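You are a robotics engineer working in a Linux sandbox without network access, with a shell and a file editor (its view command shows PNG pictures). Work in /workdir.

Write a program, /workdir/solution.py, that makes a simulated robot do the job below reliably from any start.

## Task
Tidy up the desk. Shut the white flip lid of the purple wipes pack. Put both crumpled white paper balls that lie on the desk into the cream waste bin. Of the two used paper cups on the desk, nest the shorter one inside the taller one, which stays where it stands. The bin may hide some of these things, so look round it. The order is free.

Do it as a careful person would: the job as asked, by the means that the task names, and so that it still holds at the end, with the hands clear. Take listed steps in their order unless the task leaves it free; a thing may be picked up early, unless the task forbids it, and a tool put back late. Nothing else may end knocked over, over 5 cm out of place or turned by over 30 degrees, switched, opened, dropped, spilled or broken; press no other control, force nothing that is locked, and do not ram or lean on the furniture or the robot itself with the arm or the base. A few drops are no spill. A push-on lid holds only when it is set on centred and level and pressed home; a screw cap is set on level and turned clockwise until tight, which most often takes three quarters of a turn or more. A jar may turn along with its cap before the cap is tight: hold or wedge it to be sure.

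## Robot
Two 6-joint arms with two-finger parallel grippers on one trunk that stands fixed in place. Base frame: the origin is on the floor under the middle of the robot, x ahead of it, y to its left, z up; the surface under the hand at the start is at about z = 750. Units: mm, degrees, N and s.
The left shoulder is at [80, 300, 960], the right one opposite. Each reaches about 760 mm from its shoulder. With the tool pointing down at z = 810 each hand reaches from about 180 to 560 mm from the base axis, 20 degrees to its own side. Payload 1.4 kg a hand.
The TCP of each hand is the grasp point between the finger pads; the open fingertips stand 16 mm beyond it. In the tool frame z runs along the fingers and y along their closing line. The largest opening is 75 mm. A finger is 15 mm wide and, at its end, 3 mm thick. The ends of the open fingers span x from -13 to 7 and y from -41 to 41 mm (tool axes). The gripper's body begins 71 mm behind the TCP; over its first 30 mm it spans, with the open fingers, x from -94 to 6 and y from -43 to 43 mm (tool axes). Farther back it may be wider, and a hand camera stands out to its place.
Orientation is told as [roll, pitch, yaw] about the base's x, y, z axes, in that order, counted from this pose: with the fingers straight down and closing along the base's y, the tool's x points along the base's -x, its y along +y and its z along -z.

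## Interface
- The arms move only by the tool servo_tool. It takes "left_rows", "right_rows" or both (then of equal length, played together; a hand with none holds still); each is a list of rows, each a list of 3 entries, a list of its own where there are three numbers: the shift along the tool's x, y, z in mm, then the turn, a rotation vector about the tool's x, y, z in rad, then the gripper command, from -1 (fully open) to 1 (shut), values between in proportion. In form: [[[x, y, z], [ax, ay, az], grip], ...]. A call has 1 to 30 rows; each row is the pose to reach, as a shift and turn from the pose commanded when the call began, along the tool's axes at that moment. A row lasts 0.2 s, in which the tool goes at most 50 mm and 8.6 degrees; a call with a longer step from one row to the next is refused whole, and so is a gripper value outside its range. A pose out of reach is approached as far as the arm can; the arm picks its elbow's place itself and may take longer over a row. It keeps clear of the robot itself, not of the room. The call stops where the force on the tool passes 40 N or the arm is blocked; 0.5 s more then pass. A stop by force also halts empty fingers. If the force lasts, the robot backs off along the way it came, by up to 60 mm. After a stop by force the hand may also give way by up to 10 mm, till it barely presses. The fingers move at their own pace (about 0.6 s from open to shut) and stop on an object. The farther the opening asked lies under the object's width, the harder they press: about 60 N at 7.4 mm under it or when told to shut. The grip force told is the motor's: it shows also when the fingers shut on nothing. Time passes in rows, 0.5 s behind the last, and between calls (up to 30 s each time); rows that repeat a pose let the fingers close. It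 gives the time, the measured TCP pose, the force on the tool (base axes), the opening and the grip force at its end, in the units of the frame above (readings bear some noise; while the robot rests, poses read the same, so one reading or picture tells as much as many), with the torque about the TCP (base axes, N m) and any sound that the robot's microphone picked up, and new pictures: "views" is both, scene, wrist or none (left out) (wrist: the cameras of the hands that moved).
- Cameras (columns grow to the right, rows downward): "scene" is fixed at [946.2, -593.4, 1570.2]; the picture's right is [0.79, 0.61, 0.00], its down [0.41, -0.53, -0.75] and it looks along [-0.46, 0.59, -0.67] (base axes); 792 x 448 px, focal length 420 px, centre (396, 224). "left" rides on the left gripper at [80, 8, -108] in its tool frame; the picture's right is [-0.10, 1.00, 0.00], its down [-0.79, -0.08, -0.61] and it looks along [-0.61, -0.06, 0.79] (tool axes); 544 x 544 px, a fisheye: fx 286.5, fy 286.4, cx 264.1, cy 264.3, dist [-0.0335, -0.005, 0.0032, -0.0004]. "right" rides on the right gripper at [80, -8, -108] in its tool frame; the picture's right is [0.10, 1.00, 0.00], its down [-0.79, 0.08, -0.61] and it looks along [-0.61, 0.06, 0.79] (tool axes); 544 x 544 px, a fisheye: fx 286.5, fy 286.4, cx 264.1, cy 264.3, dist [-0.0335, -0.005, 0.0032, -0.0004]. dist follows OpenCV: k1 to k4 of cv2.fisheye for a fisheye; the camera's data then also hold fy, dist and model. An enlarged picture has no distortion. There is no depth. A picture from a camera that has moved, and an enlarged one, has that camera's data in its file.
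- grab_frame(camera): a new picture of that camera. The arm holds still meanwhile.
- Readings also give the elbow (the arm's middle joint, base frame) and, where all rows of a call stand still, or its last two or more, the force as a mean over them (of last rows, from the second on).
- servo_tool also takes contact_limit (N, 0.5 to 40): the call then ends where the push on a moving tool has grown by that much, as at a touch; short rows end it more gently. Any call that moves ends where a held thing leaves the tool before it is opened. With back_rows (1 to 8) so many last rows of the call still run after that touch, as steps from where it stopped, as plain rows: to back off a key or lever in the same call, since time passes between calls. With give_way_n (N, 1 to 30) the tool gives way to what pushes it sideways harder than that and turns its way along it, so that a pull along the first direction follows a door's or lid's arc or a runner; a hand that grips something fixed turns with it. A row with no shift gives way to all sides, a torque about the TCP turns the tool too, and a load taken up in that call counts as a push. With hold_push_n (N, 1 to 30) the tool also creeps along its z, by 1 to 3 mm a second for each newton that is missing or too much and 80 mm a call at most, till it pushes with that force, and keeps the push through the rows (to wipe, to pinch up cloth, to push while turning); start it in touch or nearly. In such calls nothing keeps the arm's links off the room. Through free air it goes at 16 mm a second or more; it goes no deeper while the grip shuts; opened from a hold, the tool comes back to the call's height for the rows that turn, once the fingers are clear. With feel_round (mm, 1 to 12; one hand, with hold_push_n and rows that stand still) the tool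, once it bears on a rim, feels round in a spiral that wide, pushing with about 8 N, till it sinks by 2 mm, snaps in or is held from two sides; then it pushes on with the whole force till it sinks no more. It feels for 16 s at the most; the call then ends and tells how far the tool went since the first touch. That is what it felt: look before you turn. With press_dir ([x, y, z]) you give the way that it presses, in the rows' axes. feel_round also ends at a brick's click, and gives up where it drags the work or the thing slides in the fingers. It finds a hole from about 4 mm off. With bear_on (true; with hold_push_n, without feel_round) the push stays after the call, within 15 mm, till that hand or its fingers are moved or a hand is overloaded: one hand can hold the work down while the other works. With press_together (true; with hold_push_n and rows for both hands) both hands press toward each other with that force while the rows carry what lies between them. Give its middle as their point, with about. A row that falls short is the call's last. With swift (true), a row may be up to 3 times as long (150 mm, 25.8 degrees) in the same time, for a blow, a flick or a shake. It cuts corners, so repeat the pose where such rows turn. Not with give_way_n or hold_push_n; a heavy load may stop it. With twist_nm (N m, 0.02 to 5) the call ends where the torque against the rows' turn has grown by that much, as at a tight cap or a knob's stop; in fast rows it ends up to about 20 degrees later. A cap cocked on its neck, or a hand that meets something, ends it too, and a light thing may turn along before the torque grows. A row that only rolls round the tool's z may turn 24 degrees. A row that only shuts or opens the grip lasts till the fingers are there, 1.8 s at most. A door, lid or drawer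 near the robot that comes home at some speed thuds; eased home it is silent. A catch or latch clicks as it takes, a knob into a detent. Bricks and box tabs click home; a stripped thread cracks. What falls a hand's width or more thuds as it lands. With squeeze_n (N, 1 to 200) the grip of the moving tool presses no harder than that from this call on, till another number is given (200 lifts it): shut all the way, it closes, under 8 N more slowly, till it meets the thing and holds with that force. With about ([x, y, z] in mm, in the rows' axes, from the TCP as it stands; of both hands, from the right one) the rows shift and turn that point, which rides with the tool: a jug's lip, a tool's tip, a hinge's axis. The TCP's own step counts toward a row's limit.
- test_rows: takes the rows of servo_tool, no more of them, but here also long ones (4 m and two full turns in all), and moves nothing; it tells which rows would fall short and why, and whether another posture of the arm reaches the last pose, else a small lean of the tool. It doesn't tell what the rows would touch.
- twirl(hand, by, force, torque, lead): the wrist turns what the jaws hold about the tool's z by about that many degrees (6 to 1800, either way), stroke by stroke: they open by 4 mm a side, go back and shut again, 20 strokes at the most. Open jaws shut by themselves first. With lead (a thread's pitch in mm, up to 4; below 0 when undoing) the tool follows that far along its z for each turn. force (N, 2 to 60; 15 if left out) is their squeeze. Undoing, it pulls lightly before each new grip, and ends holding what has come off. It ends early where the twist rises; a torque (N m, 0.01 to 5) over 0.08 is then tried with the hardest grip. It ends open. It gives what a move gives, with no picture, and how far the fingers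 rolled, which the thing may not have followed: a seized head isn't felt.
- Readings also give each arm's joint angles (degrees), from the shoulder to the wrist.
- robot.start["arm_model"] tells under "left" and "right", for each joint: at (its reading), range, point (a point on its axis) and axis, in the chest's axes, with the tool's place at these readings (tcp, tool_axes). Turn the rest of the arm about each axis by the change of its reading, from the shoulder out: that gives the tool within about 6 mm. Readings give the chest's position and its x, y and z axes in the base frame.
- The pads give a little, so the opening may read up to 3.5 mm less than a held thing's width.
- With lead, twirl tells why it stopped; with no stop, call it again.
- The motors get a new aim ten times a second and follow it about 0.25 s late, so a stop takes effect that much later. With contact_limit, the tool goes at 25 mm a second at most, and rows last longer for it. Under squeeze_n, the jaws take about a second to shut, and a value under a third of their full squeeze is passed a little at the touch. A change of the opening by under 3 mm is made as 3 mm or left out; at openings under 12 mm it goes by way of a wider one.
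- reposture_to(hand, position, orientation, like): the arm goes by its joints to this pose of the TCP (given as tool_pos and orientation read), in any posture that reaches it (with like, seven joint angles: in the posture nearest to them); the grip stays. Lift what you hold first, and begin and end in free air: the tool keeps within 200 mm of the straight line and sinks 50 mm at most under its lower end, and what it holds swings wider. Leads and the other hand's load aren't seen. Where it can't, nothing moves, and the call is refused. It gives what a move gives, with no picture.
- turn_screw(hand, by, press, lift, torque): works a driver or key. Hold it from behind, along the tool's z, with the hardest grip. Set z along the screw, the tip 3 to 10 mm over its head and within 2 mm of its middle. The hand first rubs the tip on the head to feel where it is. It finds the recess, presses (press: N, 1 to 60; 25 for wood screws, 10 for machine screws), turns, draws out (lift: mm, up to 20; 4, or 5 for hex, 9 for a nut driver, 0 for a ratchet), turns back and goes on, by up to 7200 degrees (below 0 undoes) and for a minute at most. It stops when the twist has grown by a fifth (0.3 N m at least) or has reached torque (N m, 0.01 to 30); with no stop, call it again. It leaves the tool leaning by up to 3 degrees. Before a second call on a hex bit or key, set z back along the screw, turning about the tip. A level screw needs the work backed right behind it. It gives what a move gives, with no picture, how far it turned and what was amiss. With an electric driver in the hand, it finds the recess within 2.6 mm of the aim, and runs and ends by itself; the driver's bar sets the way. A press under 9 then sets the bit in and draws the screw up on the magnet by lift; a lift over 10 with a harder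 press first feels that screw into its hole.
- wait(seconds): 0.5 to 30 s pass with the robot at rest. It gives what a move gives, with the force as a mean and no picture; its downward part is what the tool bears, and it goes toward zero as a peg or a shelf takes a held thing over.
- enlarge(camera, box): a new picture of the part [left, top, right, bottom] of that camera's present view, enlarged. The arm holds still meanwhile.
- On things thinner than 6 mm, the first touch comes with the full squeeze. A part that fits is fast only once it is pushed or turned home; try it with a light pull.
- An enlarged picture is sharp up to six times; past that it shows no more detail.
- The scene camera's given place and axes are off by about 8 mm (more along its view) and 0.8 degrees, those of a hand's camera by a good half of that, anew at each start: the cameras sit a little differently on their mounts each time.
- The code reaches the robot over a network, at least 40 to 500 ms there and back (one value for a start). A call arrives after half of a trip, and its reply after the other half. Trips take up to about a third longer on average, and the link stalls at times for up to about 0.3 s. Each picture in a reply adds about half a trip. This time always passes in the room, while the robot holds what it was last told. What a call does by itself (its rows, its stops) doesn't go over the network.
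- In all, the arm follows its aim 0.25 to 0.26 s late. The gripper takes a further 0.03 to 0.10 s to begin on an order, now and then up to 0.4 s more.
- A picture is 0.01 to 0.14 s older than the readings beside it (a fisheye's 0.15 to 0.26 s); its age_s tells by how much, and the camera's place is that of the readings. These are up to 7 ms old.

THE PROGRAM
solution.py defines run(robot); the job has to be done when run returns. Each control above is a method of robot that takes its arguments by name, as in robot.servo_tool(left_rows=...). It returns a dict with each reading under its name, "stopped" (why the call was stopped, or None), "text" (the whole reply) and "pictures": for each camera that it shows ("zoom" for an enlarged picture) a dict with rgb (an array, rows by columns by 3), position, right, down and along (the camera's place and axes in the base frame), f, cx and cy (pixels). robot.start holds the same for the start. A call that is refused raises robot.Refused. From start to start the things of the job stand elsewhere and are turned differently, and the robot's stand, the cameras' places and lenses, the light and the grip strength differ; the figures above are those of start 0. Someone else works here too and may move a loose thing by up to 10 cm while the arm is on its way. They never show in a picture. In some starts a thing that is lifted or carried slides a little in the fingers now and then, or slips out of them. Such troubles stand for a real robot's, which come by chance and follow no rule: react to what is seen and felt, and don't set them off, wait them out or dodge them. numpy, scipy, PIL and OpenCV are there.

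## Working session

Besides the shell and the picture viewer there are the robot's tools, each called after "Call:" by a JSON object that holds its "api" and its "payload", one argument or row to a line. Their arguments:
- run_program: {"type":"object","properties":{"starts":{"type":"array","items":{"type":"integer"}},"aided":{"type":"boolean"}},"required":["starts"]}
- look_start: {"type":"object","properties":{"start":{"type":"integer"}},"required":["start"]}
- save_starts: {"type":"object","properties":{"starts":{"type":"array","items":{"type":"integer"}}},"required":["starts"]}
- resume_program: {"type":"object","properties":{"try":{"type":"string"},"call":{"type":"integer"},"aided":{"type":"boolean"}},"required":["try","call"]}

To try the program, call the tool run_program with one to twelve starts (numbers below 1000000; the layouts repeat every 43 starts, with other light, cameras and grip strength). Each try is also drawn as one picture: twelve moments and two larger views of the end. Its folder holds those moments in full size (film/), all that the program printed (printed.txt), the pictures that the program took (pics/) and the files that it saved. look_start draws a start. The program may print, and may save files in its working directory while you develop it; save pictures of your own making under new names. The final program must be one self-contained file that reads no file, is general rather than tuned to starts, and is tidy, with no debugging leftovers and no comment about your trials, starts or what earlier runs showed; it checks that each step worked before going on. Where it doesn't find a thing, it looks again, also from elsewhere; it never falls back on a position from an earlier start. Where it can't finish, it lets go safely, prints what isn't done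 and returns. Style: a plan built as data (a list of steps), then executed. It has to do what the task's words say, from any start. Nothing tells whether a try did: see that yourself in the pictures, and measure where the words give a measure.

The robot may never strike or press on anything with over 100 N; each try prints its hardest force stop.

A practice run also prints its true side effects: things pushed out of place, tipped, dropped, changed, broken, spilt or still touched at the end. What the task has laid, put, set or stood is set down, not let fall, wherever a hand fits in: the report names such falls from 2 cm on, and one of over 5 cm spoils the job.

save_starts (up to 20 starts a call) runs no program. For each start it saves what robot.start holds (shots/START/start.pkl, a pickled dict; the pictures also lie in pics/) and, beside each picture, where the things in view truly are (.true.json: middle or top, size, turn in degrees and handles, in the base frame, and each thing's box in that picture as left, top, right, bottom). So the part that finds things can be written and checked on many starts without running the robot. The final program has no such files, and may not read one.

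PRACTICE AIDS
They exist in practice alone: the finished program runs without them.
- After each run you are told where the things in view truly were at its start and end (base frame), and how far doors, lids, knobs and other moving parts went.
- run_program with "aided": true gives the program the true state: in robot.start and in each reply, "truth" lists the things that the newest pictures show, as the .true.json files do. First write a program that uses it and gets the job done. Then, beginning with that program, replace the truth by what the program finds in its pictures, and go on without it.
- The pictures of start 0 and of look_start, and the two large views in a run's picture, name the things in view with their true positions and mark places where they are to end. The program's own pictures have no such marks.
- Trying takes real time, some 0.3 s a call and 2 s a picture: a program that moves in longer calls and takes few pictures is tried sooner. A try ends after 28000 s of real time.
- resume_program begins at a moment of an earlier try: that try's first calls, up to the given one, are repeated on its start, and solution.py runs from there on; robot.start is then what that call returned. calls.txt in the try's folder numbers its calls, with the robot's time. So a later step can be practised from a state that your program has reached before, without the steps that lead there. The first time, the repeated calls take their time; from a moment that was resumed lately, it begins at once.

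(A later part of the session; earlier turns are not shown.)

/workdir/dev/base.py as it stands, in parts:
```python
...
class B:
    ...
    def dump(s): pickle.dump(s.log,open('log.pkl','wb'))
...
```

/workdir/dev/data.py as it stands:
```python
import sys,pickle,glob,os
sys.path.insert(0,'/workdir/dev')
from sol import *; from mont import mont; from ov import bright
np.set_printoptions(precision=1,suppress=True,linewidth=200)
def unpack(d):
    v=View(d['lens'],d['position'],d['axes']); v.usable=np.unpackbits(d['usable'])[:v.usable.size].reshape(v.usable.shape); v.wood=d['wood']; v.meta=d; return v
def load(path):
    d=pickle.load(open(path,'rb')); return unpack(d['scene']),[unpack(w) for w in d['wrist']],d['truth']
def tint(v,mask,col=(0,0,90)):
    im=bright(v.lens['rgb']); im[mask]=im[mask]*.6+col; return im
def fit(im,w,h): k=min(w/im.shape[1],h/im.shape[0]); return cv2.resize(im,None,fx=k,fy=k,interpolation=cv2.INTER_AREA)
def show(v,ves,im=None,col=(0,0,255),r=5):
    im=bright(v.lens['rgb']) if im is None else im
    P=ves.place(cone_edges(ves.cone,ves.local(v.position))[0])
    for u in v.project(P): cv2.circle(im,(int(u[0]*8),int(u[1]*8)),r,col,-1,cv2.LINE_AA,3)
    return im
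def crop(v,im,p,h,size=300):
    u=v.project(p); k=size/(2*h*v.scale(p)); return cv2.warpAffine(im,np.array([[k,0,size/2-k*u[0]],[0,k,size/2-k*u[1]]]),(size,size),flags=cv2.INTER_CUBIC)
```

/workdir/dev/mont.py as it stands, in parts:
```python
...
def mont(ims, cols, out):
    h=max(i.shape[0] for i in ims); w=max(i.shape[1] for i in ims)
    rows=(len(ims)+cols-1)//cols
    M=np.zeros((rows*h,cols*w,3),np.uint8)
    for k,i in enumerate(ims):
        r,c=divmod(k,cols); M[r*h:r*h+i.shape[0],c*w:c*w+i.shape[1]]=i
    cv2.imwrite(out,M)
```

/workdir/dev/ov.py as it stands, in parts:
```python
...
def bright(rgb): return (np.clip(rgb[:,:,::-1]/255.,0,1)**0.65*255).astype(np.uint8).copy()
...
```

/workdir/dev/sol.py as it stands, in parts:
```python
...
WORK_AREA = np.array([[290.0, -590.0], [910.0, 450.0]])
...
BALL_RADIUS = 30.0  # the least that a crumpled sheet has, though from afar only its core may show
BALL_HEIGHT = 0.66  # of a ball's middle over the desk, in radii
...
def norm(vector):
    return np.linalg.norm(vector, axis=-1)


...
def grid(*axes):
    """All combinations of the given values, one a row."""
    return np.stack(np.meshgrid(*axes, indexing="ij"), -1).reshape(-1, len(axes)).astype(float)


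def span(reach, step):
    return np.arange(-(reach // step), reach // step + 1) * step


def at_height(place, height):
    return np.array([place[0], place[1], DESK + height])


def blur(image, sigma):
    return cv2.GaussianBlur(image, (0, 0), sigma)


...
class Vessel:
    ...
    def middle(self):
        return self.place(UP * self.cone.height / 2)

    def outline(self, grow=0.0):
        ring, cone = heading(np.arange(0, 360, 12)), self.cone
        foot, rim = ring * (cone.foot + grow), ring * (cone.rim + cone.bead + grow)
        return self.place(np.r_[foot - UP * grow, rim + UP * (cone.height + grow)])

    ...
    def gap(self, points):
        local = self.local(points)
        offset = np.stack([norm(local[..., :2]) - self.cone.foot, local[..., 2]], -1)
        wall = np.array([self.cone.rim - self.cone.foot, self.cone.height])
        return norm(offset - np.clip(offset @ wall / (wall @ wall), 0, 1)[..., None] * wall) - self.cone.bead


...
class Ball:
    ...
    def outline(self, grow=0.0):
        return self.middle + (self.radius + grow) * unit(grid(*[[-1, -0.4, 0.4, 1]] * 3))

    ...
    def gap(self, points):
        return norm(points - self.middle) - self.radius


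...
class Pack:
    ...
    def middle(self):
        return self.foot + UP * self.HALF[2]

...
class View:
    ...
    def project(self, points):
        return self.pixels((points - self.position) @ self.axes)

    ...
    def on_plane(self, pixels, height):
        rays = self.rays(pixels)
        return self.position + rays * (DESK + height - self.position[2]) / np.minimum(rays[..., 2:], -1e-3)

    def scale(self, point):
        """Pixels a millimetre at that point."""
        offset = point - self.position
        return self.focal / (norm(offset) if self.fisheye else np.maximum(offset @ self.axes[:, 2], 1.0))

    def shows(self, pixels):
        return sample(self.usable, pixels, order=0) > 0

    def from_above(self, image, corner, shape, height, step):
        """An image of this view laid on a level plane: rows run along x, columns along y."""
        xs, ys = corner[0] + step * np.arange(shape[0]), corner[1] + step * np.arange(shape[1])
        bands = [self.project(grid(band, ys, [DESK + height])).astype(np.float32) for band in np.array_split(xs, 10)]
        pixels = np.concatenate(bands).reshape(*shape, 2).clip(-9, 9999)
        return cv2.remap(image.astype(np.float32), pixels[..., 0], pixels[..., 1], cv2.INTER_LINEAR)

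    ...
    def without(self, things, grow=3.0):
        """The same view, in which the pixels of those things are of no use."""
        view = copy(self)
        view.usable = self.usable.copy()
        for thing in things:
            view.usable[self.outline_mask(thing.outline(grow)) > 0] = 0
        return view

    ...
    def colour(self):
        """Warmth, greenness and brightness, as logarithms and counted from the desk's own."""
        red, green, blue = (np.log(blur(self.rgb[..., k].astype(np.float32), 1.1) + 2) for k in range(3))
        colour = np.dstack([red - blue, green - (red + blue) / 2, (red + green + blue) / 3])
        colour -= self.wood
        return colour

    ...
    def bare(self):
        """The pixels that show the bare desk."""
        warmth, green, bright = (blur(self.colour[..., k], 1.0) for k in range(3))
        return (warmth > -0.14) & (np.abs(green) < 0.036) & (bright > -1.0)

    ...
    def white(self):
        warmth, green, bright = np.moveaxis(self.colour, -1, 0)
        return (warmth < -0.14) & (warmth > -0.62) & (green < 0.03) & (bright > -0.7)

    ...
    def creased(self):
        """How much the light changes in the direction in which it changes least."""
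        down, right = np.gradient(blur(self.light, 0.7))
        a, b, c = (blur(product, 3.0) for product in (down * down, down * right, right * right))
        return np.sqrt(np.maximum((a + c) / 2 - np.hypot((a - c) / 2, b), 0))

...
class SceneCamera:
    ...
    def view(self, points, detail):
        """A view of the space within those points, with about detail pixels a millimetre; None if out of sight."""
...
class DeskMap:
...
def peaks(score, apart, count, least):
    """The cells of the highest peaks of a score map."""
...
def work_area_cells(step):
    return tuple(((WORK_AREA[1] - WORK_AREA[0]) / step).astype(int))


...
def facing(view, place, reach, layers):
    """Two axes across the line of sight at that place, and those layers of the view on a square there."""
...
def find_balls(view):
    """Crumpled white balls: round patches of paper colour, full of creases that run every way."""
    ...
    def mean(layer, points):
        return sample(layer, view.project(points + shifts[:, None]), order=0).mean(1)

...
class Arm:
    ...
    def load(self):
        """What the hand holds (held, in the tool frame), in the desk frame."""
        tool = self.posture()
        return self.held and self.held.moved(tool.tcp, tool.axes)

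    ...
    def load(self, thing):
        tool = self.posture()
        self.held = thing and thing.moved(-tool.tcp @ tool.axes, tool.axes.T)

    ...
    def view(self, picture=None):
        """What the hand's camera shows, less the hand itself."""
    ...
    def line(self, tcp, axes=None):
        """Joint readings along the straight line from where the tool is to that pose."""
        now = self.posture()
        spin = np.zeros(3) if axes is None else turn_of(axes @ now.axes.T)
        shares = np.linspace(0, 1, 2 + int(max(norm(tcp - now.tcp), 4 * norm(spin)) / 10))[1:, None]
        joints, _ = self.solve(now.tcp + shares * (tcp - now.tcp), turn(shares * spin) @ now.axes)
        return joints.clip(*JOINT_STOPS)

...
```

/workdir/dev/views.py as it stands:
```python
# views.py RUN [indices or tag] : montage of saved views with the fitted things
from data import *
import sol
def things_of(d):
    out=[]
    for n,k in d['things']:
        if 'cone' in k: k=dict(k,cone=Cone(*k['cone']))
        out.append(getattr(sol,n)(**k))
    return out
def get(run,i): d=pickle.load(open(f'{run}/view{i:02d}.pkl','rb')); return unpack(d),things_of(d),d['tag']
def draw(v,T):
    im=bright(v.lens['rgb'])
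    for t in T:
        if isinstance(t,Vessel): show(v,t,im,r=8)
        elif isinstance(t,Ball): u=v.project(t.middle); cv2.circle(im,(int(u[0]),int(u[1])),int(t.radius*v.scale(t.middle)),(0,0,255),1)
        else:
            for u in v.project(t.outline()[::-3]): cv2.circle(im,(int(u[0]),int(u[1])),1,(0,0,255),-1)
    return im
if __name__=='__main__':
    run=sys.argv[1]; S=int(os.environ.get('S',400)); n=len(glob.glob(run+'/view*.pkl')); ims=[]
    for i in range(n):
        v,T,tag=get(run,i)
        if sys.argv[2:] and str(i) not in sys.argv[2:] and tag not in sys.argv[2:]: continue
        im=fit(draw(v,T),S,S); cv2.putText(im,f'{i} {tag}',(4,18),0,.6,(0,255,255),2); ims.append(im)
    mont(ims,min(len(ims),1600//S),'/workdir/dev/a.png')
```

View /workdir/dev/a.png

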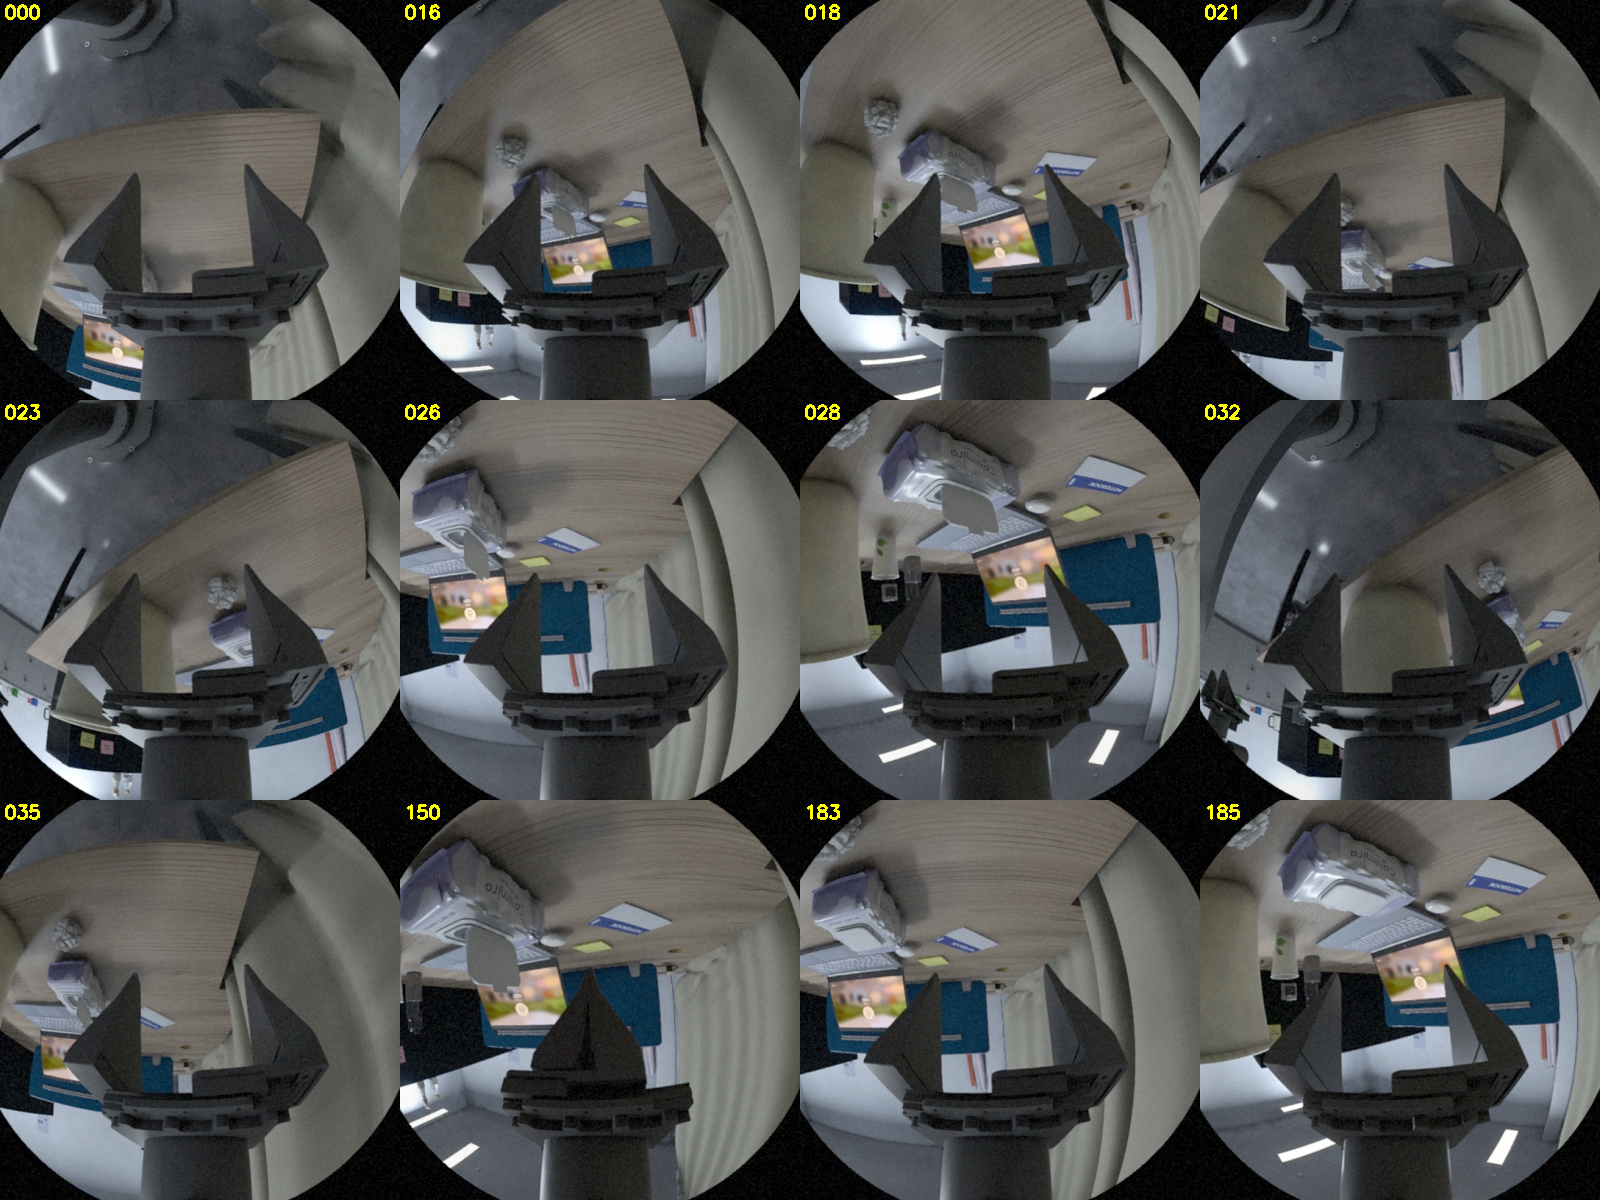

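```bash
cd /workdir/dev; sed -n '/def look_round/,/self.park/p' ../src/60_job.py; cat > t69.py <<'EOF'
# why a ball is or is not accepted in the look-round views
from views import *
def stats(view,near):
    reach, half = 72, 48
    axes, (seen, white, bare, creased) = facing(view, near, reach, (view.usable, view.white, view.bare, view.creased))
    paper = seen * (white * np.minimum(creased / 0.012, 1) - bare)
    radial = norm(grid(span(half, 1), span(half, 1))).reshape(2 * half + 1, -1)
    fits = []
    for radius in range(20, 39):
        kernel = 1.0 * (radial < radius) * (radial > radius - 12) - (radial >= radius) * (radial < radius + 7)
        score = cv2.matchTemplate(paper, kernel.astype(np.float32), cv2.TM_CCORR) / radius
        fits.append((score.max(), radius, np.unravel_index(score.argmax(), score.shape)))
    _, radius, (i, j) = max(fits)
    part = np.s_[i:i + len(radial), j:j + len(radial)]
    inside = (radial < radius - 3) & (seen[part] > 0.99)
    around = (radial > radius + 3) & (radial < radius + 10) & (seen[part] > 0.99)
    if inside.sum() < 0.4 * (radial < radius - 3).sum() or around.sum() < 400: return None
    alone = bare[part][around].mean(); sh = 50 if alone > 0.8 else 25
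    _,col=facing(view,near,reach,[view.colour[...,k] for k in range(3)])
    return dict(r=radius,alone=alone,white=white[part][inside].mean(),crumpled=100*np.percentile(creased[part][inside], sh) * min(view.scale(near), 1.6),scale=view.scale(near),
                warm=np.percentile(col[0][part][inside],[10,50,90]),green=np.percentile(col[1][part][inside],[10,50,90]),bright=np.percentile(col[2][part][inside],[10,50,90]))
if __name__=='__main__':
    np.set_printoptions(precision=3)
    run=sys.argv[1]; near=np.array(eval(sys.argv[2])); ims=[]
    for i in range(9):
        v,T,tag=get(run,i); T=[t for t in T if not isinstance(t,Ball)]; w=v.without(T); s=stats(w,near)
        print(i,tag,[b.middle.round() for b in find_balls(w)],s and {k:np.round(x,3).tolist() for k,x in s.items()})
        im=bright(v.lens['rgb']); m=np.dstack([w.white*255,w.bare*255,(1-w.usable)*255]).astype(np.uint8)
        ims+=[crop(v,im,near,80,200),crop(v,m,near,80,200)]
    mont(ims,6,'/workdir/dev/a.png')
EOF
python3 t69.py ../runs/051_start955583 "[526.7,171.1,769.8]"
```

```text
    def look_round(self, arm, least):
        for x, y, height, yaw, tilt in LOOKOUTS:
            if least <= 0 and (self.searches_left < 0 or not self.missing()):
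                break
            room = self.room(arm, unknown=bool(self.missing()))
            place, axes = np.array([x, y * arm.outward, DESK + height]), attitude(yaw * arm.outward, tilt)
            if room.rate(axes[None], place)[0] > 25 and room.route(place, axes) is not None:
                room.go(place, axes, within=10)
                view = arm.view()
                if arm.learn(view, self.map):
                    least -= 1
                    if self.missing():
                        self.take_in(view)
                keep("round", view, *self.things())  #D
        self.park(arm)
0 survey [array([ 761., -342.,  772.])] {'r': 20, 'alone': 0.9380000233650208, 'white': 0.9769999980926514, 'crumpled': 4.666, 'scale': 1.152, 'warm': [-0.359, -0.345, -0.318], 'green': [-0.019, -0.014, -0.009], 'bright': [-0.051, 0.135, 0.289]}
1 round [] {'r': 33, 'alone': 0.3790000081062317, 'white': 0.972000002861023, 'crumpled': 1.398, 'scale': 0.715, 'warm': [-0.312, -0.266, -0.205], 'green': [-0.024, -0.014, 0.002], 'bright': [-0.323, 0.175, 0.417]}
2 round [] {'r': 23, 'alone': 0.4440000057220459, 'white': 0.878000020980835, 'crumpled': 4.682, 'scale': 0.81, 'warm': [-0.322, -0.27, -0.188], 'green': [-0.02, -0.005, 0.03], 'bright': [-0.512, -0.037, 0.359]}
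3 round [] {'r': 20, 'alone': 0.8429999947547913, 'white': 0.7419999837875366, 'crumpled': 4.225, 'scale': 0.659, 'warm': [-0.292, -0.193, -0.148], 'green': [-0.006, 0.012, 0.029], 'bright': [-0.737, -0.47, 0.191]}
4 round [] {'r': 32, 'alone': 0.7229999899864197, 'white': 0.9300000071525574, 'crumpled': 3.405, 'scale': 0.709, 'warm': [-0.327, -0.295, -0.215], 'green': [-0.026, -0.011, 0.016], 'bright': [-0.496, -0.064, 0.178]}
5 round [] {'r': 20, 'alone': 0.5339999794960022, 'white': 0.9789999723434448, 'crumpled': 3.948, 'scale': 1.133, 'warm': [-0.329, -0.278, -0.169], 'green': [-0.02, -0.007, 0.01], 'bright': [-0.341, 0.036, 0.42]}
6 round [array([527., 171., 770.])] {'r': 28, 'alone': 0.8119999766349792, 'white': 0.9879999756813049, 'crumpled': 5.866, 'scale': 1.112, 'warm': [-0.337, -0.305, -0.251], 'green': [-0.02, -0.011, 0.004], 'bright': [-0.097, 0.205, 0.455]}
7 round [] None
8 round [array([ 761., -338.,  772.])] None
```

View /workdir/dev/a.png

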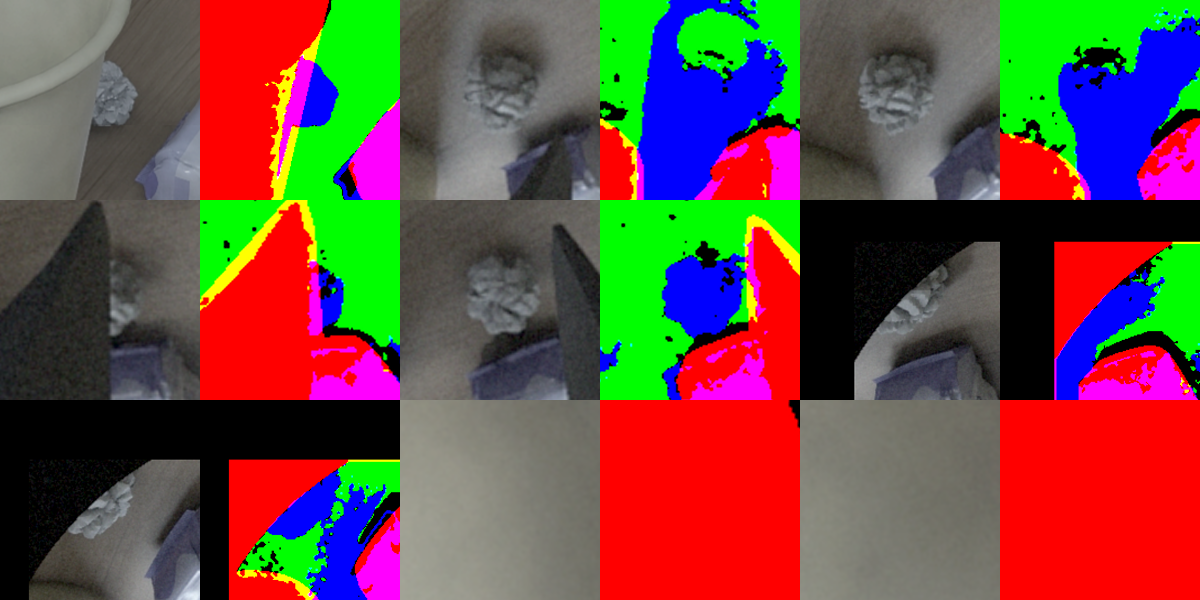

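```bash
cd /workdir/dev; ls -d ../runs/*/view00.pkl | wc -l; ls ../runs/*/*.pkl | sed 's/.*\///; s/[0-9]//g' | sort | uniq -c; grep -h "\[view" ../runs/04*/out.txt ../runs/05*/out.txt | awk '{print $3}' | sort | uniq -c; grep -l find_balls *.py | tr '\n' ' '; ls -d ../runs/*/ | sed 's/_start.*//' | uniq -c | tr '\n' ' '; du -sh ../runs; df -h /workdir | tail -1; sed -n '/^def fit_paper/,/^def sight_ball/p' ../src/30_find.py
```

```text
122
      1 body.pkl
     10 data.pkl
      4 ident.pkl
      9 log.pkl
      1 q.pkl
      3 rows.pkl
   5143 view.pkl
    139 again]
    135 at]
    151 ball]
    660 cup]
    132 dropped]
    155 held]
    198 lid]
    135 lifted]
    310 look]
    310 round]
     66 stack]
     19 stroke]
    373 survey]
final_048.py final_solution.py good_041.py good_046.py good_047.py good_051.py sol.py sol_old.py t5.py t69.py t_find.py tail_drag.py       1 ../runs/003       2 ../runs/004       3 ../runs/005       1 ../runs/006       2 ../runs/007       2 ../runs/008       8 ../runs/009       1 ../runs/010       1 ../runs/011       2 ../runs/012       2 ../runs/013       1 ../runs/014       2 ../runs/015       3 ../runs/016      10 ../runs/017       8 ../runs/018       2 ../runs/019       3 ../runs/020       5 ../runs/021       1 ../runs/022       1 ../runs/023       1 ../runs/024       1 ../runs/025       1 ../runs/026       1 ../runs/027       1 ../runs/028       4 ../runs/029       1 ../runs/030       1 ../runs/031       1 ../runs/032       1 ../runs/033       4 ../runs/034       8 ../runs/035       3 ../runs/036       1 ../runs/037       1 ../runs/038       1 ../runs/039       6 ../runs/040      11 ../runs/041       1 ../runs/042       5 ../runs/043      12 ../runs/044       8 ../runs/045       8 ../runs/046       8 ../runs/047       8 ../runs/048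       1 ../runs/049       8 ../runs/051 14G	../runs
/dev/vda        252G   15G   67G  19% /
def fit_paper(view, near):
    """The round patch of crumpled paper with bare desk round it by that place, as a ball at the same distance, or None."""
    reach, half = 72, 48
    axes, (seen, white, bare, creased) = facing(view, near, reach, (view.usable, view.white, view.bare, view.creased))
    paper = seen * (white * np.minimum(creased / 0.012, 1) - bare)
    radial = norm(grid(span(half, 1), span(half, 1))).reshape(2 * half + 1, -1)
    fits = []
    for radius in range(20, 39):
        kernel = 1.0 * (radial < radius) * (radial > radius - 12) - (radial >= radius) * (radial < radius + 7)
        score = cv2.matchTemplate(paper, kernel.astype(np.float32), cv2.TM_CCORR) / radius
        fits.append((score.max(), radius, np.unravel_index(score.argmax(), score.shape)))
    _, radius, (i, j) = max(fits)
    part = np.s_[i:i + len(radial), j:j + len(radial)]
    inside = (radial < radius - 3) & (seen[part] > 0.99)
    around = (radial > radius + 3) & (radial < radius + 10) & (seen[part] > 0.99)
    if inside.sum() < 0.4 * (radial < radius - 3).sum() or around.sum() < 400:
        return None
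    alone = bare[part][around].mean()
    smooth_share = 50 if alone > 0.8 else 25  # a ball has a flat side, but so have the things next to it
    crumpled = np.percentile(creased[part][inside], smooth_share) * min(view.scale(near), 1.6)
    if crumpled < 0.019 or white[part][inside].mean() < 0.85 or alone < 0.55:
        return None
    return Ball(near + (np.array([i, j]) + half - reach) @ axes, radius)


def find_balls(view):
    """Crumpled white balls: round patches of paper colour, full of creases that run every way."""
    step, height = 2.0, 20.0
    creases = np.minimum(view.creased, 0.03) * view.white * view.usable
    score = blur(view.from_above(creases, WORK_AREA[0], work_area_cells(step), height, step), 6)
    fits = [fit_paper(view, at_height(WORK_AREA[0] + step * cell, height)) for cell in peaks(score, 20, 14, 0.005)]
    balls = []
    for patch in filter(None, fits):
        middle = view.on_plane(view.project(patch.middle), BALL_HEIGHT * max(patch.radius, BALL_RADIUS))
        radius = patch.radius * norm(middle - view.position) / norm(patch.middle - view.position)
        if radius > 23 and view.scale(middle) > 0.75 and all(other.gap(middle) > 0 for other in balls):
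            balls.append(Ball(middle, max(radius, BALL_RADIUS)))
    return balls


def sight_ball(view, ball):
```

```bash
cd /workdir/dev; cat > t70.py <<'EOF'
# table of ball candidates in all survey / look-round views
from views import *
import re
def feats(view,near,sheen):
    reach, half = 72, 48
    axes, (seen, white, bare, creased, warm, bright) = facing(view, near, reach, (view.usable, view.white, view.bare, view.creased, view.colour[...,0], view.colour[...,2]))
    sc=min(view.scale(near),1.6)
    paper = seen * (white * (np.minimum(creased / 0.012, 1) if not sheen else np.clip(creased*sc / 0.012-1, -1, 1)) - bare)
    radial = norm(grid(span(half, 1), span(half, 1))).reshape(2 * half + 1, -1)
    fits = []
    for radius in range(20, 39):
        kernel = 1.0 * (radial < radius) * (radial > radius - 12) - (radial >= radius) * (radial < radius + 7)
        score = cv2.matchTemplate(paper, kernel.astype(np.float32), cv2.TM_CCORR) / radius
        fits.append((score.max(), radius, np.unravel_index(score.argmax(), score.shape)))
    _, radius, (i, j) = max(fits)
    part = np.s_[i:i + len(radial), j:j + len(radial)]
    inside = (radial < radius - 3) & (seen[part] > 0.99)
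    around = (radial > radius + 3) & (radial < radius + 10) & (seen[part] > 0.99)
    if inside.sum() < 0.4 * (radial < radius - 3).sum() or around.sum() < 400: return None
    c=creased[part]*sc; pm=near + (np.array([i, j]) + half - reach) @ axes
    middle = view.on_plane(view.project(pm), BALL_HEIGHT * max(radius, BALL_RADIUS))
    return dict(middle=middle,r=radius*norm(middle - view.position) / norm(pm - view.position),scale=view.scale(middle),alone=bare[part][around].mean(),white=white[part][inside].mean(),
        c25=np.percentile(c[inside],25),c50=np.percentile(c[inside],50),vis=inside.sum()/(radial<radius-3).sum(),
        **{'al%d'%t:np.maximum(bare[part],white[part]*(c<t/1000))[around].mean() for t in (8,11,14,18)},dwarm=np.median(warm[part][around])-np.median(warm[part][inside]))
def rows(run):
    t=open(run+'/out.txt').read().split('\n'); out=[]
    B=lambda l:[np.array([float(x) for x in m.split(',')]) for m in re.findall(r"'Ball', array\(\[([^\]]*)\]",l)]
    ever=[b for l in t if l.startswith('survey ') for b in B(l)]
    for n,l in enumerate(t):
        m=re.match(r'\[view (\d+) (survey|round)\]',l)
        if not m: continue
        nxt=next((x for x in t[n:] if x.startswith('survey ')),'')
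        v,T,tag=get(run,int(m[1])); T=[x for x in T if not isinstance(x,Ball)]; w=v.without(T)
        present=[b for b in B(nxt) if w.scale(b)>0.6 and w.shows(w.project(Ball(b,25.).outline())).mean()>0.5]
        for masked in (1,0):
            w=v.without([x for x in T if masked or not isinstance(x,Pack)])
            score = blur(w.from_above(np.minimum(w.creased, 0.03) * w.white * w.usable, WORK_AREA[0], work_area_cells(2.), 20., 2.), 6)
            C={0:[],1:[]}
            for cell in peaks(score, 20, 14, 0.005):
                near=at_height(WORK_AREA[0] + 2*cell, 20.)
                if not masked and not any(isinstance(x,Pack) and x.gap(near)<120 for x in T): continue
                for sheen in (0,1):
                    f=feats(w,near,sheen)
                    if f: f['err']=min([norm(f['middle']-b) for b in ever]+[999]); C[sheen].append(f)
            out.append(dict(run=run,i=int(m[1]),tag=tag,masked=masked,present=present,C=C))
    return out
if __name__=='__main__':
    runs=sorted(r for r in glob.glob('../runs/0[45]*') if os.path.exists(r+'/view00.pkl') and not re.search('04[23]_|049_',r)); k=int(sys.argv[1])
    pickle.dump(sum((rows(r) for r in runs[k::2]),[]),open('balls%d.pkl'%k,'wb'))
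EOF
export OMP_NUM_THREADS=1; time (python3 t70.py 0 & python3 t70.py 1; wait)
```

```text
Traceback (most recent call last):
  File "/workdir/dev/t70.py", line 49, in <module>
    pickle.dump(sum((rows(r) for r in runs[k::2]),[]),open('balls%d.pkl'%k,'wb'))
                ~~~^^^^^^^^^^^^^^^^^^^^^^^^^^^^^^^^^^
  File "/workdir/dev/t70.py", line 49, in <genexpr>
    pickle.dump(sum((rows(r) for r in runs[k::2]),[]),open('balls%d.pkl'%k,'wb'))
                     ~~~~^^^
  File "/workdir/dev/t70.py", line 43, in rows
    f=feats(w,near,sheen)
  File "/workdir/dev/t70.py", line 13, in feats
    score = cv2.matchTemplate(paper, kernel.astype(np.float32), cv2.TM_CCORR) / radius
            ~~~~~~~~~~~~~~~~~^^^^^^^^^^^^^^^^^^^^^^^^^^^^^^^^^^^^^^^^^^^^^^^^
cv2.error: OpenCV(4.12.0) /io/opencv/modules/imgproc/src/templmatch.cpp:1168: error: (-215:Assertion failed) (depth == CV_8U || depth == CV_32F) && type == _templ.type() && _img.dims() <= 2 in function 'matchTemplate'

Traceback (most recent call last):
  File "/workdir/dev/t70.py", line 49, in <module>
    pickle.dump(sum((rows(r) for r in runs[k::2]),[]),open('balls%d.pkl'%k,'wb'))
                ~~~^^^^^^^^^^^^^^^^^^^^^^^^^^^^^^^^^^
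  File "/workdir/dev/t70.py", line 49, in <genexpr>
    pickle.dump(sum((rows(r) for r in runs[k::2]),[]),open('balls%d.pkl'%k,'wb'))
                     ~~~~^^^
  File "/workdir/dev/t70.py", line 43, in rows
    f=feats(w,near,sheen)
  File "/workdir/dev/t70.py", line 13, in feats
    score = cv2.matchTemplate(paper, kernel.astype(np.float32), cv2.TM_CCORR) / radius
            ~~~~~~~~~~~~~~~~~^^^^^^^^^^^^^^^^^^^^^^^^^^^^^^^^^^^^^^^^^^^^^^^^
cv2.error: OpenCV(4.12.0) /io/opencv/modules/imgproc/src/templmatch.cpp:1168: error: (-215:Assertion failed) (depth == CV_8U || depth == CV_32F) && type == _templ.type() && _img.dims() <= 2 in function 'matchTemplate'


real	0m0.544s
user	0m0.840s
sys	0m0.171s
```

```bash
cd /workdir/dev; sed -i 's/sc=min(view.scale(near),1.6)/sc=float(min(view.scale(near),1.6))/' t70.py; export OMP_NUM_THREADS=1; time (python3 t70.py 0 & python3 t70.py 1; wait); cat > t71.py <<'EOF'
import pickle,numpy as np,sys
from numpy.linalg import norm
D=pickle.load(open('balls0.pkl','rb'))+pickle.load(open('balls1.pkl','rb'))
def rule(key='alone',amin=0.55,smin=0.75,rmin=23,wmin=0.85,cmin=0.019):
    def ok(f):
        a=f[key]; return (f['c50'] if f['alone']>0.8 else f['c25'])>=cmin and f['white']>=wmin and a>=amin and f['r']>rmin and f['scale']>smin
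    return ok
def test(name,sheen,ok,show=False):
    n={};fp=[];errs=[]
    for d in D:
        A=[f for f in d['C'][sheen] if ok(f)]
        fp+=[(d['run'][8:],d['i'],d['tag'],d['masked'],f) for f in A if f['err']>40]
        if d['masked']:
            for b in d['present']:
                e=min([norm(f['middle']-b) for f in A]+[99]); n.setdefault(d['tag'],[]).append(e<40)
                if e<40: errs.append(e)
    print(name,{k:'%d/%d'%(sum(v),len(v)) for k,v in n.items()},'fp',sum(x[3] for x in fp),'+',sum(1-x[3] for x in fp),'err',np.percentile(errs,[90,99,100]).round(1))
    if show:
        for x in fp[:25]: print('   ',*x[:4],{k:np.round(v,3).tolist() for k,v in x[4].items()})
if __name__=='__main__':
    test('now',0,rule(),True)
    test('now s.65',0,rule(smin=0.65))
    for s in (0,1):
      for t in (8,11,14,18):
        for amin in (0.55,0.7): test('sheen%d al%d %.2f'%(s,t,amin),s,rule('al%d'%t,amin,0.65))
EOF
python3 t71.py
```

```text
now {'survey': '254/255', 'round': '70/204'} fp 0 + 0 err [3.2 9.  9.7]
now s.65 {'survey': '254/255', 'round': '99/204'} fp 0 + 0 err [3.4 9.2 9.7]
sheen0 al8 0.55 {'survey': '254/255', 'round': '144/204'} fp 6 + 0 err [ 6.8 12.8 19.4]
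sheen0 al8 0.70 {'survey': '253/255', 'round': '107/204'} fp 0 + 0 err [ 4.   9.3 15.3]
sheen0 al11 0.55 {'survey': '254/255', 'round': '150/204'} fp 20 + 1 err [ 7.4 14.2 19.4]
sheen0 al11 0.70 {'survey': '253/255', 'round': '121/204'} fp 1 + 0 err [ 5.  11.3 15.3]
sheen0 al14 0.55 {'survey': '254/255', 'round': '152/204'} fp 41 + 3 err [ 7.8 14.2 19.4]
sheen0 al14 0.70 {'survey': '253/255', 'round': '133/204'} fp 7 + 0 err [ 5.6 12.8 15.3]
sheen0 al18 0.55 {'survey': '254/255', 'round': '155/204'} fp 121 + 3 err [ 7.8 14.2 19.4]
sheen0 al18 0.70 {'survey': '253/255', 'round': '140/204'} fp 17 + 0 err [ 6.4 12.8 15.3]
sheen1 al8 0.55 {'survey': '254/255', 'round': '154/204'} fp 0 + 3 err [ 5.5 10.5 14.5]
sheen1 al8 0.70 {'survey': '253/255', 'round': '121/204'} fp 0 + 0 err [ 4.2  8.9 10.5]
sheen1 al11 0.55 {'survey': '254/255', 'round': '164/204'} fp 16 + 10 err [ 5.8 10.4 14.5]
sheen1 al11 0.70 {'survey': '253/255', 'round': '146/204'} fp 0 + 0 err [ 4.7  8.7 12. ]
sheen1 al14 0.55 {'survey': '254/255', 'round': '166/204'} fp 38 + 25 err [ 5.8  9.8 11.7]
sheen1 al14 0.70 {'survey': '253/255', 'round': '152/204'} fp 3 + 6 err [ 5.2  9.5 12. ]
sheen1 al18 0.55 {'survey': '254/255', 'round': '166/204'} fp 92 + 65 err [ 5.8  9.8 11.7]
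sheen1 al18 0.70 {'survey': '253/255', 'round': '159/204'} fp 15 + 21 err [ 5.6  9.5 11.7]
real	4m52.513s
user	9m29.280s
sys	0m8.530s
```

```bash
cd /workdir/dev; cat > t72.py <<'EOF'
from t71 import *
import matplotlib
EOF
cat > t72.py <<'EOF'
from t71 import *
import cv2
F=[dict(f,tag=d['tag'],masked=d['masked'],run=d['run'][8:],i=d['i']) for d in D for f in d['C'][1] if f['white']>0.85 and f['r']>23 and f['scale']>0.62]
ims=[]
for kx,ky in (('al11','c25'),('al8','c25'),('alone','c25'),('al11','c50')):
    im=np.full((400,400,3),255,np.uint8)
    for g in range(1,10): cv2.line(im,(g*40,0),(g*40,400),(225,225,225)); cv2.line(im,(0,g*50),(400,g*50),(225,225,225))
    for f in sorted(F,key=lambda f:f['err']>40): cv2.circle(im,(int(f[kx]*399),int(399-f[ky]*5000)),2,((0,0,255) if f['masked'] else (255,0,255)) if f['err']>40 else (0,160,0) if f['tag']=='round' else (255,120,0),-1)
    cv2.putText(im,kx+' vs '+ky,(4,16),0,.5,(0,0,0)); ims.append(im)
cv2.imwrite('a.png',np.hstack(ims))
for f in sorted([f for f in F if f['err']>40 and f['c25']>0.016],key=lambda f:-f['al11'])[:12]: print({k:np.round(v,3).tolist() if not isinstance(v,str) else v for k,v in f.items() if k not in('al14','al18')})
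EOF
python3 t72.py
```

```text
{'middle': [281.319, -397.267, 769.8], 'r': 24.093, 'scale': 1.097, 'alone': 0.2980000078678131, 'white': 0.9990000128746033, 'c25': 0.017000000923871994, 'c50': 0.026000000536441803, 'vis': 0.999, 'al8': 0.5519999861717224, 'al11': 0.7459999918937683, 'dwarm': 0.006000000052154064, 'err': 396.633, 'tag': 'survey', 'masked': 1, 'run': '044_start14359', 'i': 11}
{'middle': [281.189, -396.914, 769.8], 'r': 24.078, 'scale': 1.097, 'alone': 0.2980000078678131, 'white': 0.9990000128746033, 'c25': 0.017000000923871994, 'c50': 0.026000000536441803, 'vis': 0.994, 'al8': 0.4259999990463257, 'al11': 0.734000027179718, 'dwarm': 0.004999999888241291, 'err': 396.714, 'tag': 'survey', 'masked': 1, 'run': '044_start14359', 'i': 23}
{'middle': [280.736, -396.45, 769.8], 'r': 24.093, 'scale': 1.097, 'alone': 0.29100000858306885, 'white': 1.0, 'c25': 0.017999999225139618, 'c50': 0.026000000536441803, 'vis': 0.992, 'al8': 0.39800000190734863, 'al11': 0.7250000238418579, 'dwarm': 0.00800000037997961, 'err': 397.1, 'tag': 'survey', 'masked': 1, 'run': '044_start14359', 'i': 0}
{'middle': [281.189, -396.914, 769.8], 'r': 24.078, 'scale': 1.097, 'alone': 0.296999990940094, 'white': 1.0, 'c25': 0.017000000923871994, 'c50': 0.02500000037252903, 'vis': 0.996, 'al8': 0.3720000088214874, 'al11': 0.7210000157356262, 'dwarm': 0.007000000216066837, 'err': 396.714, 'tag': 'survey', 'masked': 1, 'run': '044_start14359', 'i': 18}
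{'middle': [753.831, 174.899, 769.8], 'r': 30.448, 'scale': 0.634, 'alone': 0.125, 'white': 0.972000002861023, 'c25': 0.017000000923871994, 'c50': 0.02199999988079071, 'vis': 1.0, 'al8': 0.37299999594688416, 'al11': 0.6850000023841858, 'dwarm': 0.16099999845027924, 'err': 285.526, 'tag': 'round', 'masked': 0, 'run': '051_start503000', 'i': 2}
{'middle': [875.586, -471.72, 771.12], 'r': 32.245, 'scale': 1.37, 'alone': 0.6660000085830688, 'white': 0.949999988079071, 'c25': 0.017000000923871994, 'c50': 0.01899999938905239, 'vis': 1.0, 'al8': 0.6660000085830688, 'al11': 0.6660000085830688, 'dwarm': 0.29600000381469727, 'err': 181.418, 'tag': 'survey', 'masked': 1, 'run': '041_start41', 'i': 37}
{'middle': [875.645, -471.501, 771.78], 'r': 32.882, 'scale': 1.371, 'alone': 0.6660000085830688, 'white': 0.9409999847412109, 'c25': 0.01600000075995922, 'c50': 0.01899999938905239, 'vis': 1.0, 'al8': 0.6660000085830688, 'al11': 0.6660000085830688, 'dwarm': 0.2939999997615814, 'err': 181.29, 'tag': 'survey', 'masked': 1, 'run': '041_start41', 'i': 37}
{'middle': [876.248, -471.106, 771.78], 'r': 32.842, 'scale': 1.372, 'alone': 0.6620000004768372, 'white': 0.9480000138282776, 'c25': 0.01600000075995922, 'c50': 0.01899999938905239, 'vis': 1.0, 'al8': 0.6620000004768372, 'al11': 0.6620000004768372, 'dwarm': 0.28600001335144043, 'err': 181.388, 'tag': 'survey', 'masked': 1, 'run': '041_start41', 'i': 11}
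{'middle': [582.031, 220.025, 769.8], 'r': 23.087, 'scale': 1.478, 'alone': 0.4659999907016754, 'white': 0.972000002861023, 'c25': 0.019999999552965164, 'c50': 0.029999999329447746, 'vis': 1.0, 'al8': 0.597000002861023, 'al11': 0.6570000052452087, 'dwarm': 0.35899999737739563, 'err': 93.231, 'tag': 'survey', 'masked': 0, 'run': '045_start33418', 'i': 18}
{'middle': [874.252, -165.709, 770.46], 'r': 30.966, 'scale': 1.587, 'alone': 0.26499998569488525, 'white': 1.0, 'c25': 0.02199999988079071, 'c50': 0.039000000804662704, 'vis': 0.993, 'al8': 0.4690000116825104, 'al11': 0.6539999842643738, 'dwarm': -0.003000000026077032, 'err': 213.201, 'tag': 'survey', 'masked': 1, 'run': '040_start6010', 'i': 28}
{'middle': [582.031, 220.025, 769.8], 'r': 23.087, 'scale': 1.478, 'alone': 0.46399998664855957, 'white': 0.9710000157356262, 'c25': 0.020999999716877937, 'c50': 0.029999999329447746, 'vis': 1.0, 'al8': 0.5960000157356262, 'al11': 0.652999997138977, 'dwarm': 0.35899999737739563, 'err': 93.231, 'tag': 'survey', 'masked': 0, 'run': '045_start33418', 'i': 11}
{'middle': [876.078, -471.6, 771.78], 'r': 32.921, 'scale': 1.372, 'alone': 0.6510000228881836, 'white': 0.9409999847412109, 'c25': 0.01600000075995922, 'c50': 0.01899999938905239, 'vis': 1.0, 'al8': 0.6510000228881836, 'al11': 0.6520000100135803, 'dwarm': 0.2879999876022339, 'err': 181.649, 'tag': 'survey', 'masked': 1, 'run': '041_start41', 'i': 30}
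```

View /workdir/dev/a.png

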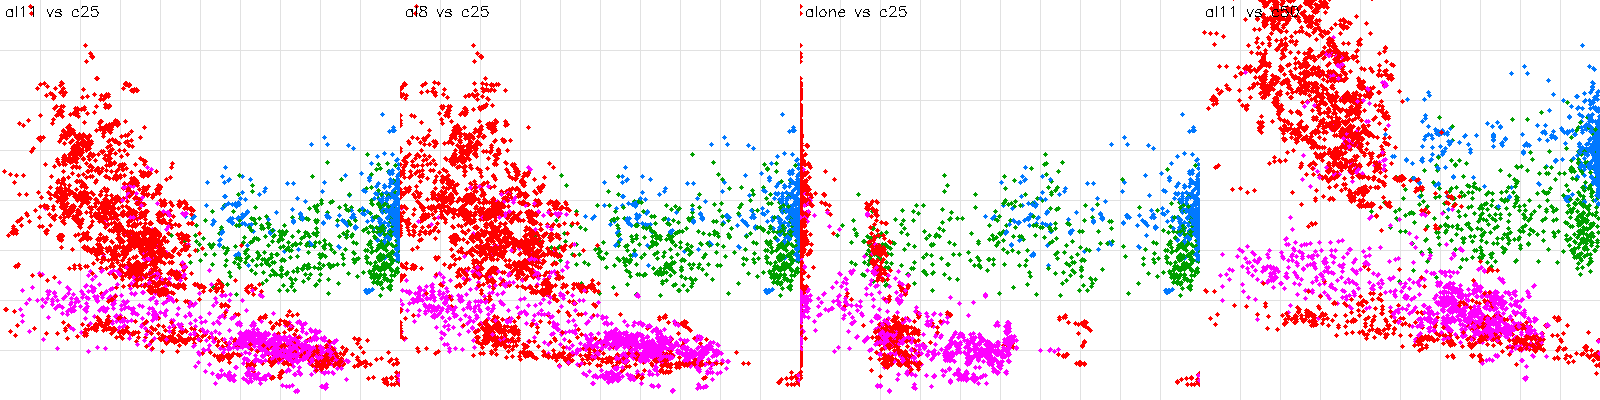

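```bash
cd /workdir/dev; cat > t73.py <<'EOF'
from t71 import *
for amin in (0.52,0.55,0.6):
  for c in (0.019,0.021,0.022,0.023,0.025): test('al8 %.2f c%.3f'%(amin,c),1,rule('al8',amin,0.65,cmin=c))
def both(f): return rule(smin=0.65)(f) or rule('al8',0.56,0.65,cmin=0.024)(f)
test('both',1,both,True); test('both0',0,both,True)
for s in (0,1):
    A=[f for d in D if d['tag']=='survey' and d['masked'] for f in d['C'][s] if both(f) and f['err']<40]
    print(s,len(A),np.percentile([f['err'] for f in A],[50,90,99,100]).round(1),np.percentile([f['r'] for f in A],[0,5,50,95,100]).round(1),np.percentile([f['c25'] for f in A],[0,1,5]).round(4))
    A=[f for d in D if d['tag']=='round' and d['masked'] for f in d['C'][s] if both(f) and f['err']<40]
    print(s,len(A),np.percentile([f['err'] for f in A],[50,90,99,100]).round(1),np.percentile([f['r'] for f in A],[0,5,50,95,100]).round(1),np.percentile([f['c25'] for f in A],[0,1,5]).round(4))
EOF
python3 t73.py
```

```text
al8 0.52 c0.019 {'survey': '254/255', 'round': '158/204'} fp 1 + 3 err [ 5.6  9.4 14.5]
al8 0.52 c0.021 {'survey': '254/255', 'round': '158/204'} fp 0 + 0 err [ 5.6  9.4 14.5]
al8 0.52 c0.022 {'survey': '254/255', 'round': '158/204'} fp 0 + 0 err [ 5.6  9.4 14.5]
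al8 0.52 c0.023 {'survey': '254/255', 'round': '158/204'} fp 0 + 0 err [ 5.6  9.4 14.5]
al8 0.52 c0.025 {'survey': '254/255', 'round': '157/204'} fp 0 + 0 err [ 5.6  9.4 14.5]
al8 0.55 c0.019 {'survey': '254/255', 'round': '154/204'} fp 0 + 3 err [ 5.5 10.5 14.5]
al8 0.55 c0.021 {'survey': '254/255', 'round': '154/204'} fp 0 + 0 err [ 5.5 10.5 14.5]
al8 0.55 c0.022 {'survey': '254/255', 'round': '154/204'} fp 0 + 0 err [ 5.5 10.5 14.5]
al8 0.55 c0.023 {'survey': '254/255', 'round': '154/204'} fp 0 + 0 err [ 5.5 10.5 14.5]
al8 0.55 c0.025 {'survey': '254/255', 'round': '152/204'} fp 0 + 0 err [ 5.4 10.5 14.5]
al8 0.60 c0.019 {'survey': '254/255', 'round': '145/204'} fp 0 + 0 err [ 5.   8.7 12. ]
al8 0.60 c0.021 {'survey': '254/255', 'round': '145/204'} fp 0 + 0 err [ 5.   8.7 12. ]
al8 0.60 c0.022 {'survey': '254/255', 'round': '145/204'} fp 0 + 0 err [ 5.   8.7 12. ]
al8 0.60 c0.023 {'survey': '254/255', 'round': '145/204'} fp 0 + 0 err [ 5.   8.7 12. ]
al8 0.60 c0.025 {'survey': '254/255', 'round': '143/204'} fp 0 + 0 err [ 4.8  8.8 12. ]
both {'survey': '254/255', 'round': '153/204'} fp 0 + 0 err [ 5.3  9.8 12. ]
both0 {'survey': '254/255', 'round': '135/204'} fp 0 + 0 err [ 5.7 12.8 19.4]
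0 505 [ 0.4  8.8 13.  15.1] [23.8 26.7 32.9 34.4 35.5] [0.0213 0.0216 0.0285]
0 319 [ 5.  12.3 19.  21.7] [23.  25.4 32.3 34.1 37.1] [0.0206 0.0219 0.0233]
1 509 [ 0.5  9.2 13.  16.9] [23.8 26.1 32.9 34.5 35.6] [0.0213 0.0216 0.0289]
1 373 [ 4.2 10.  18.4 22.9] [24.3 26.9 32.  33.7 34.3] [0.0207 0.0219 0.0236]
```

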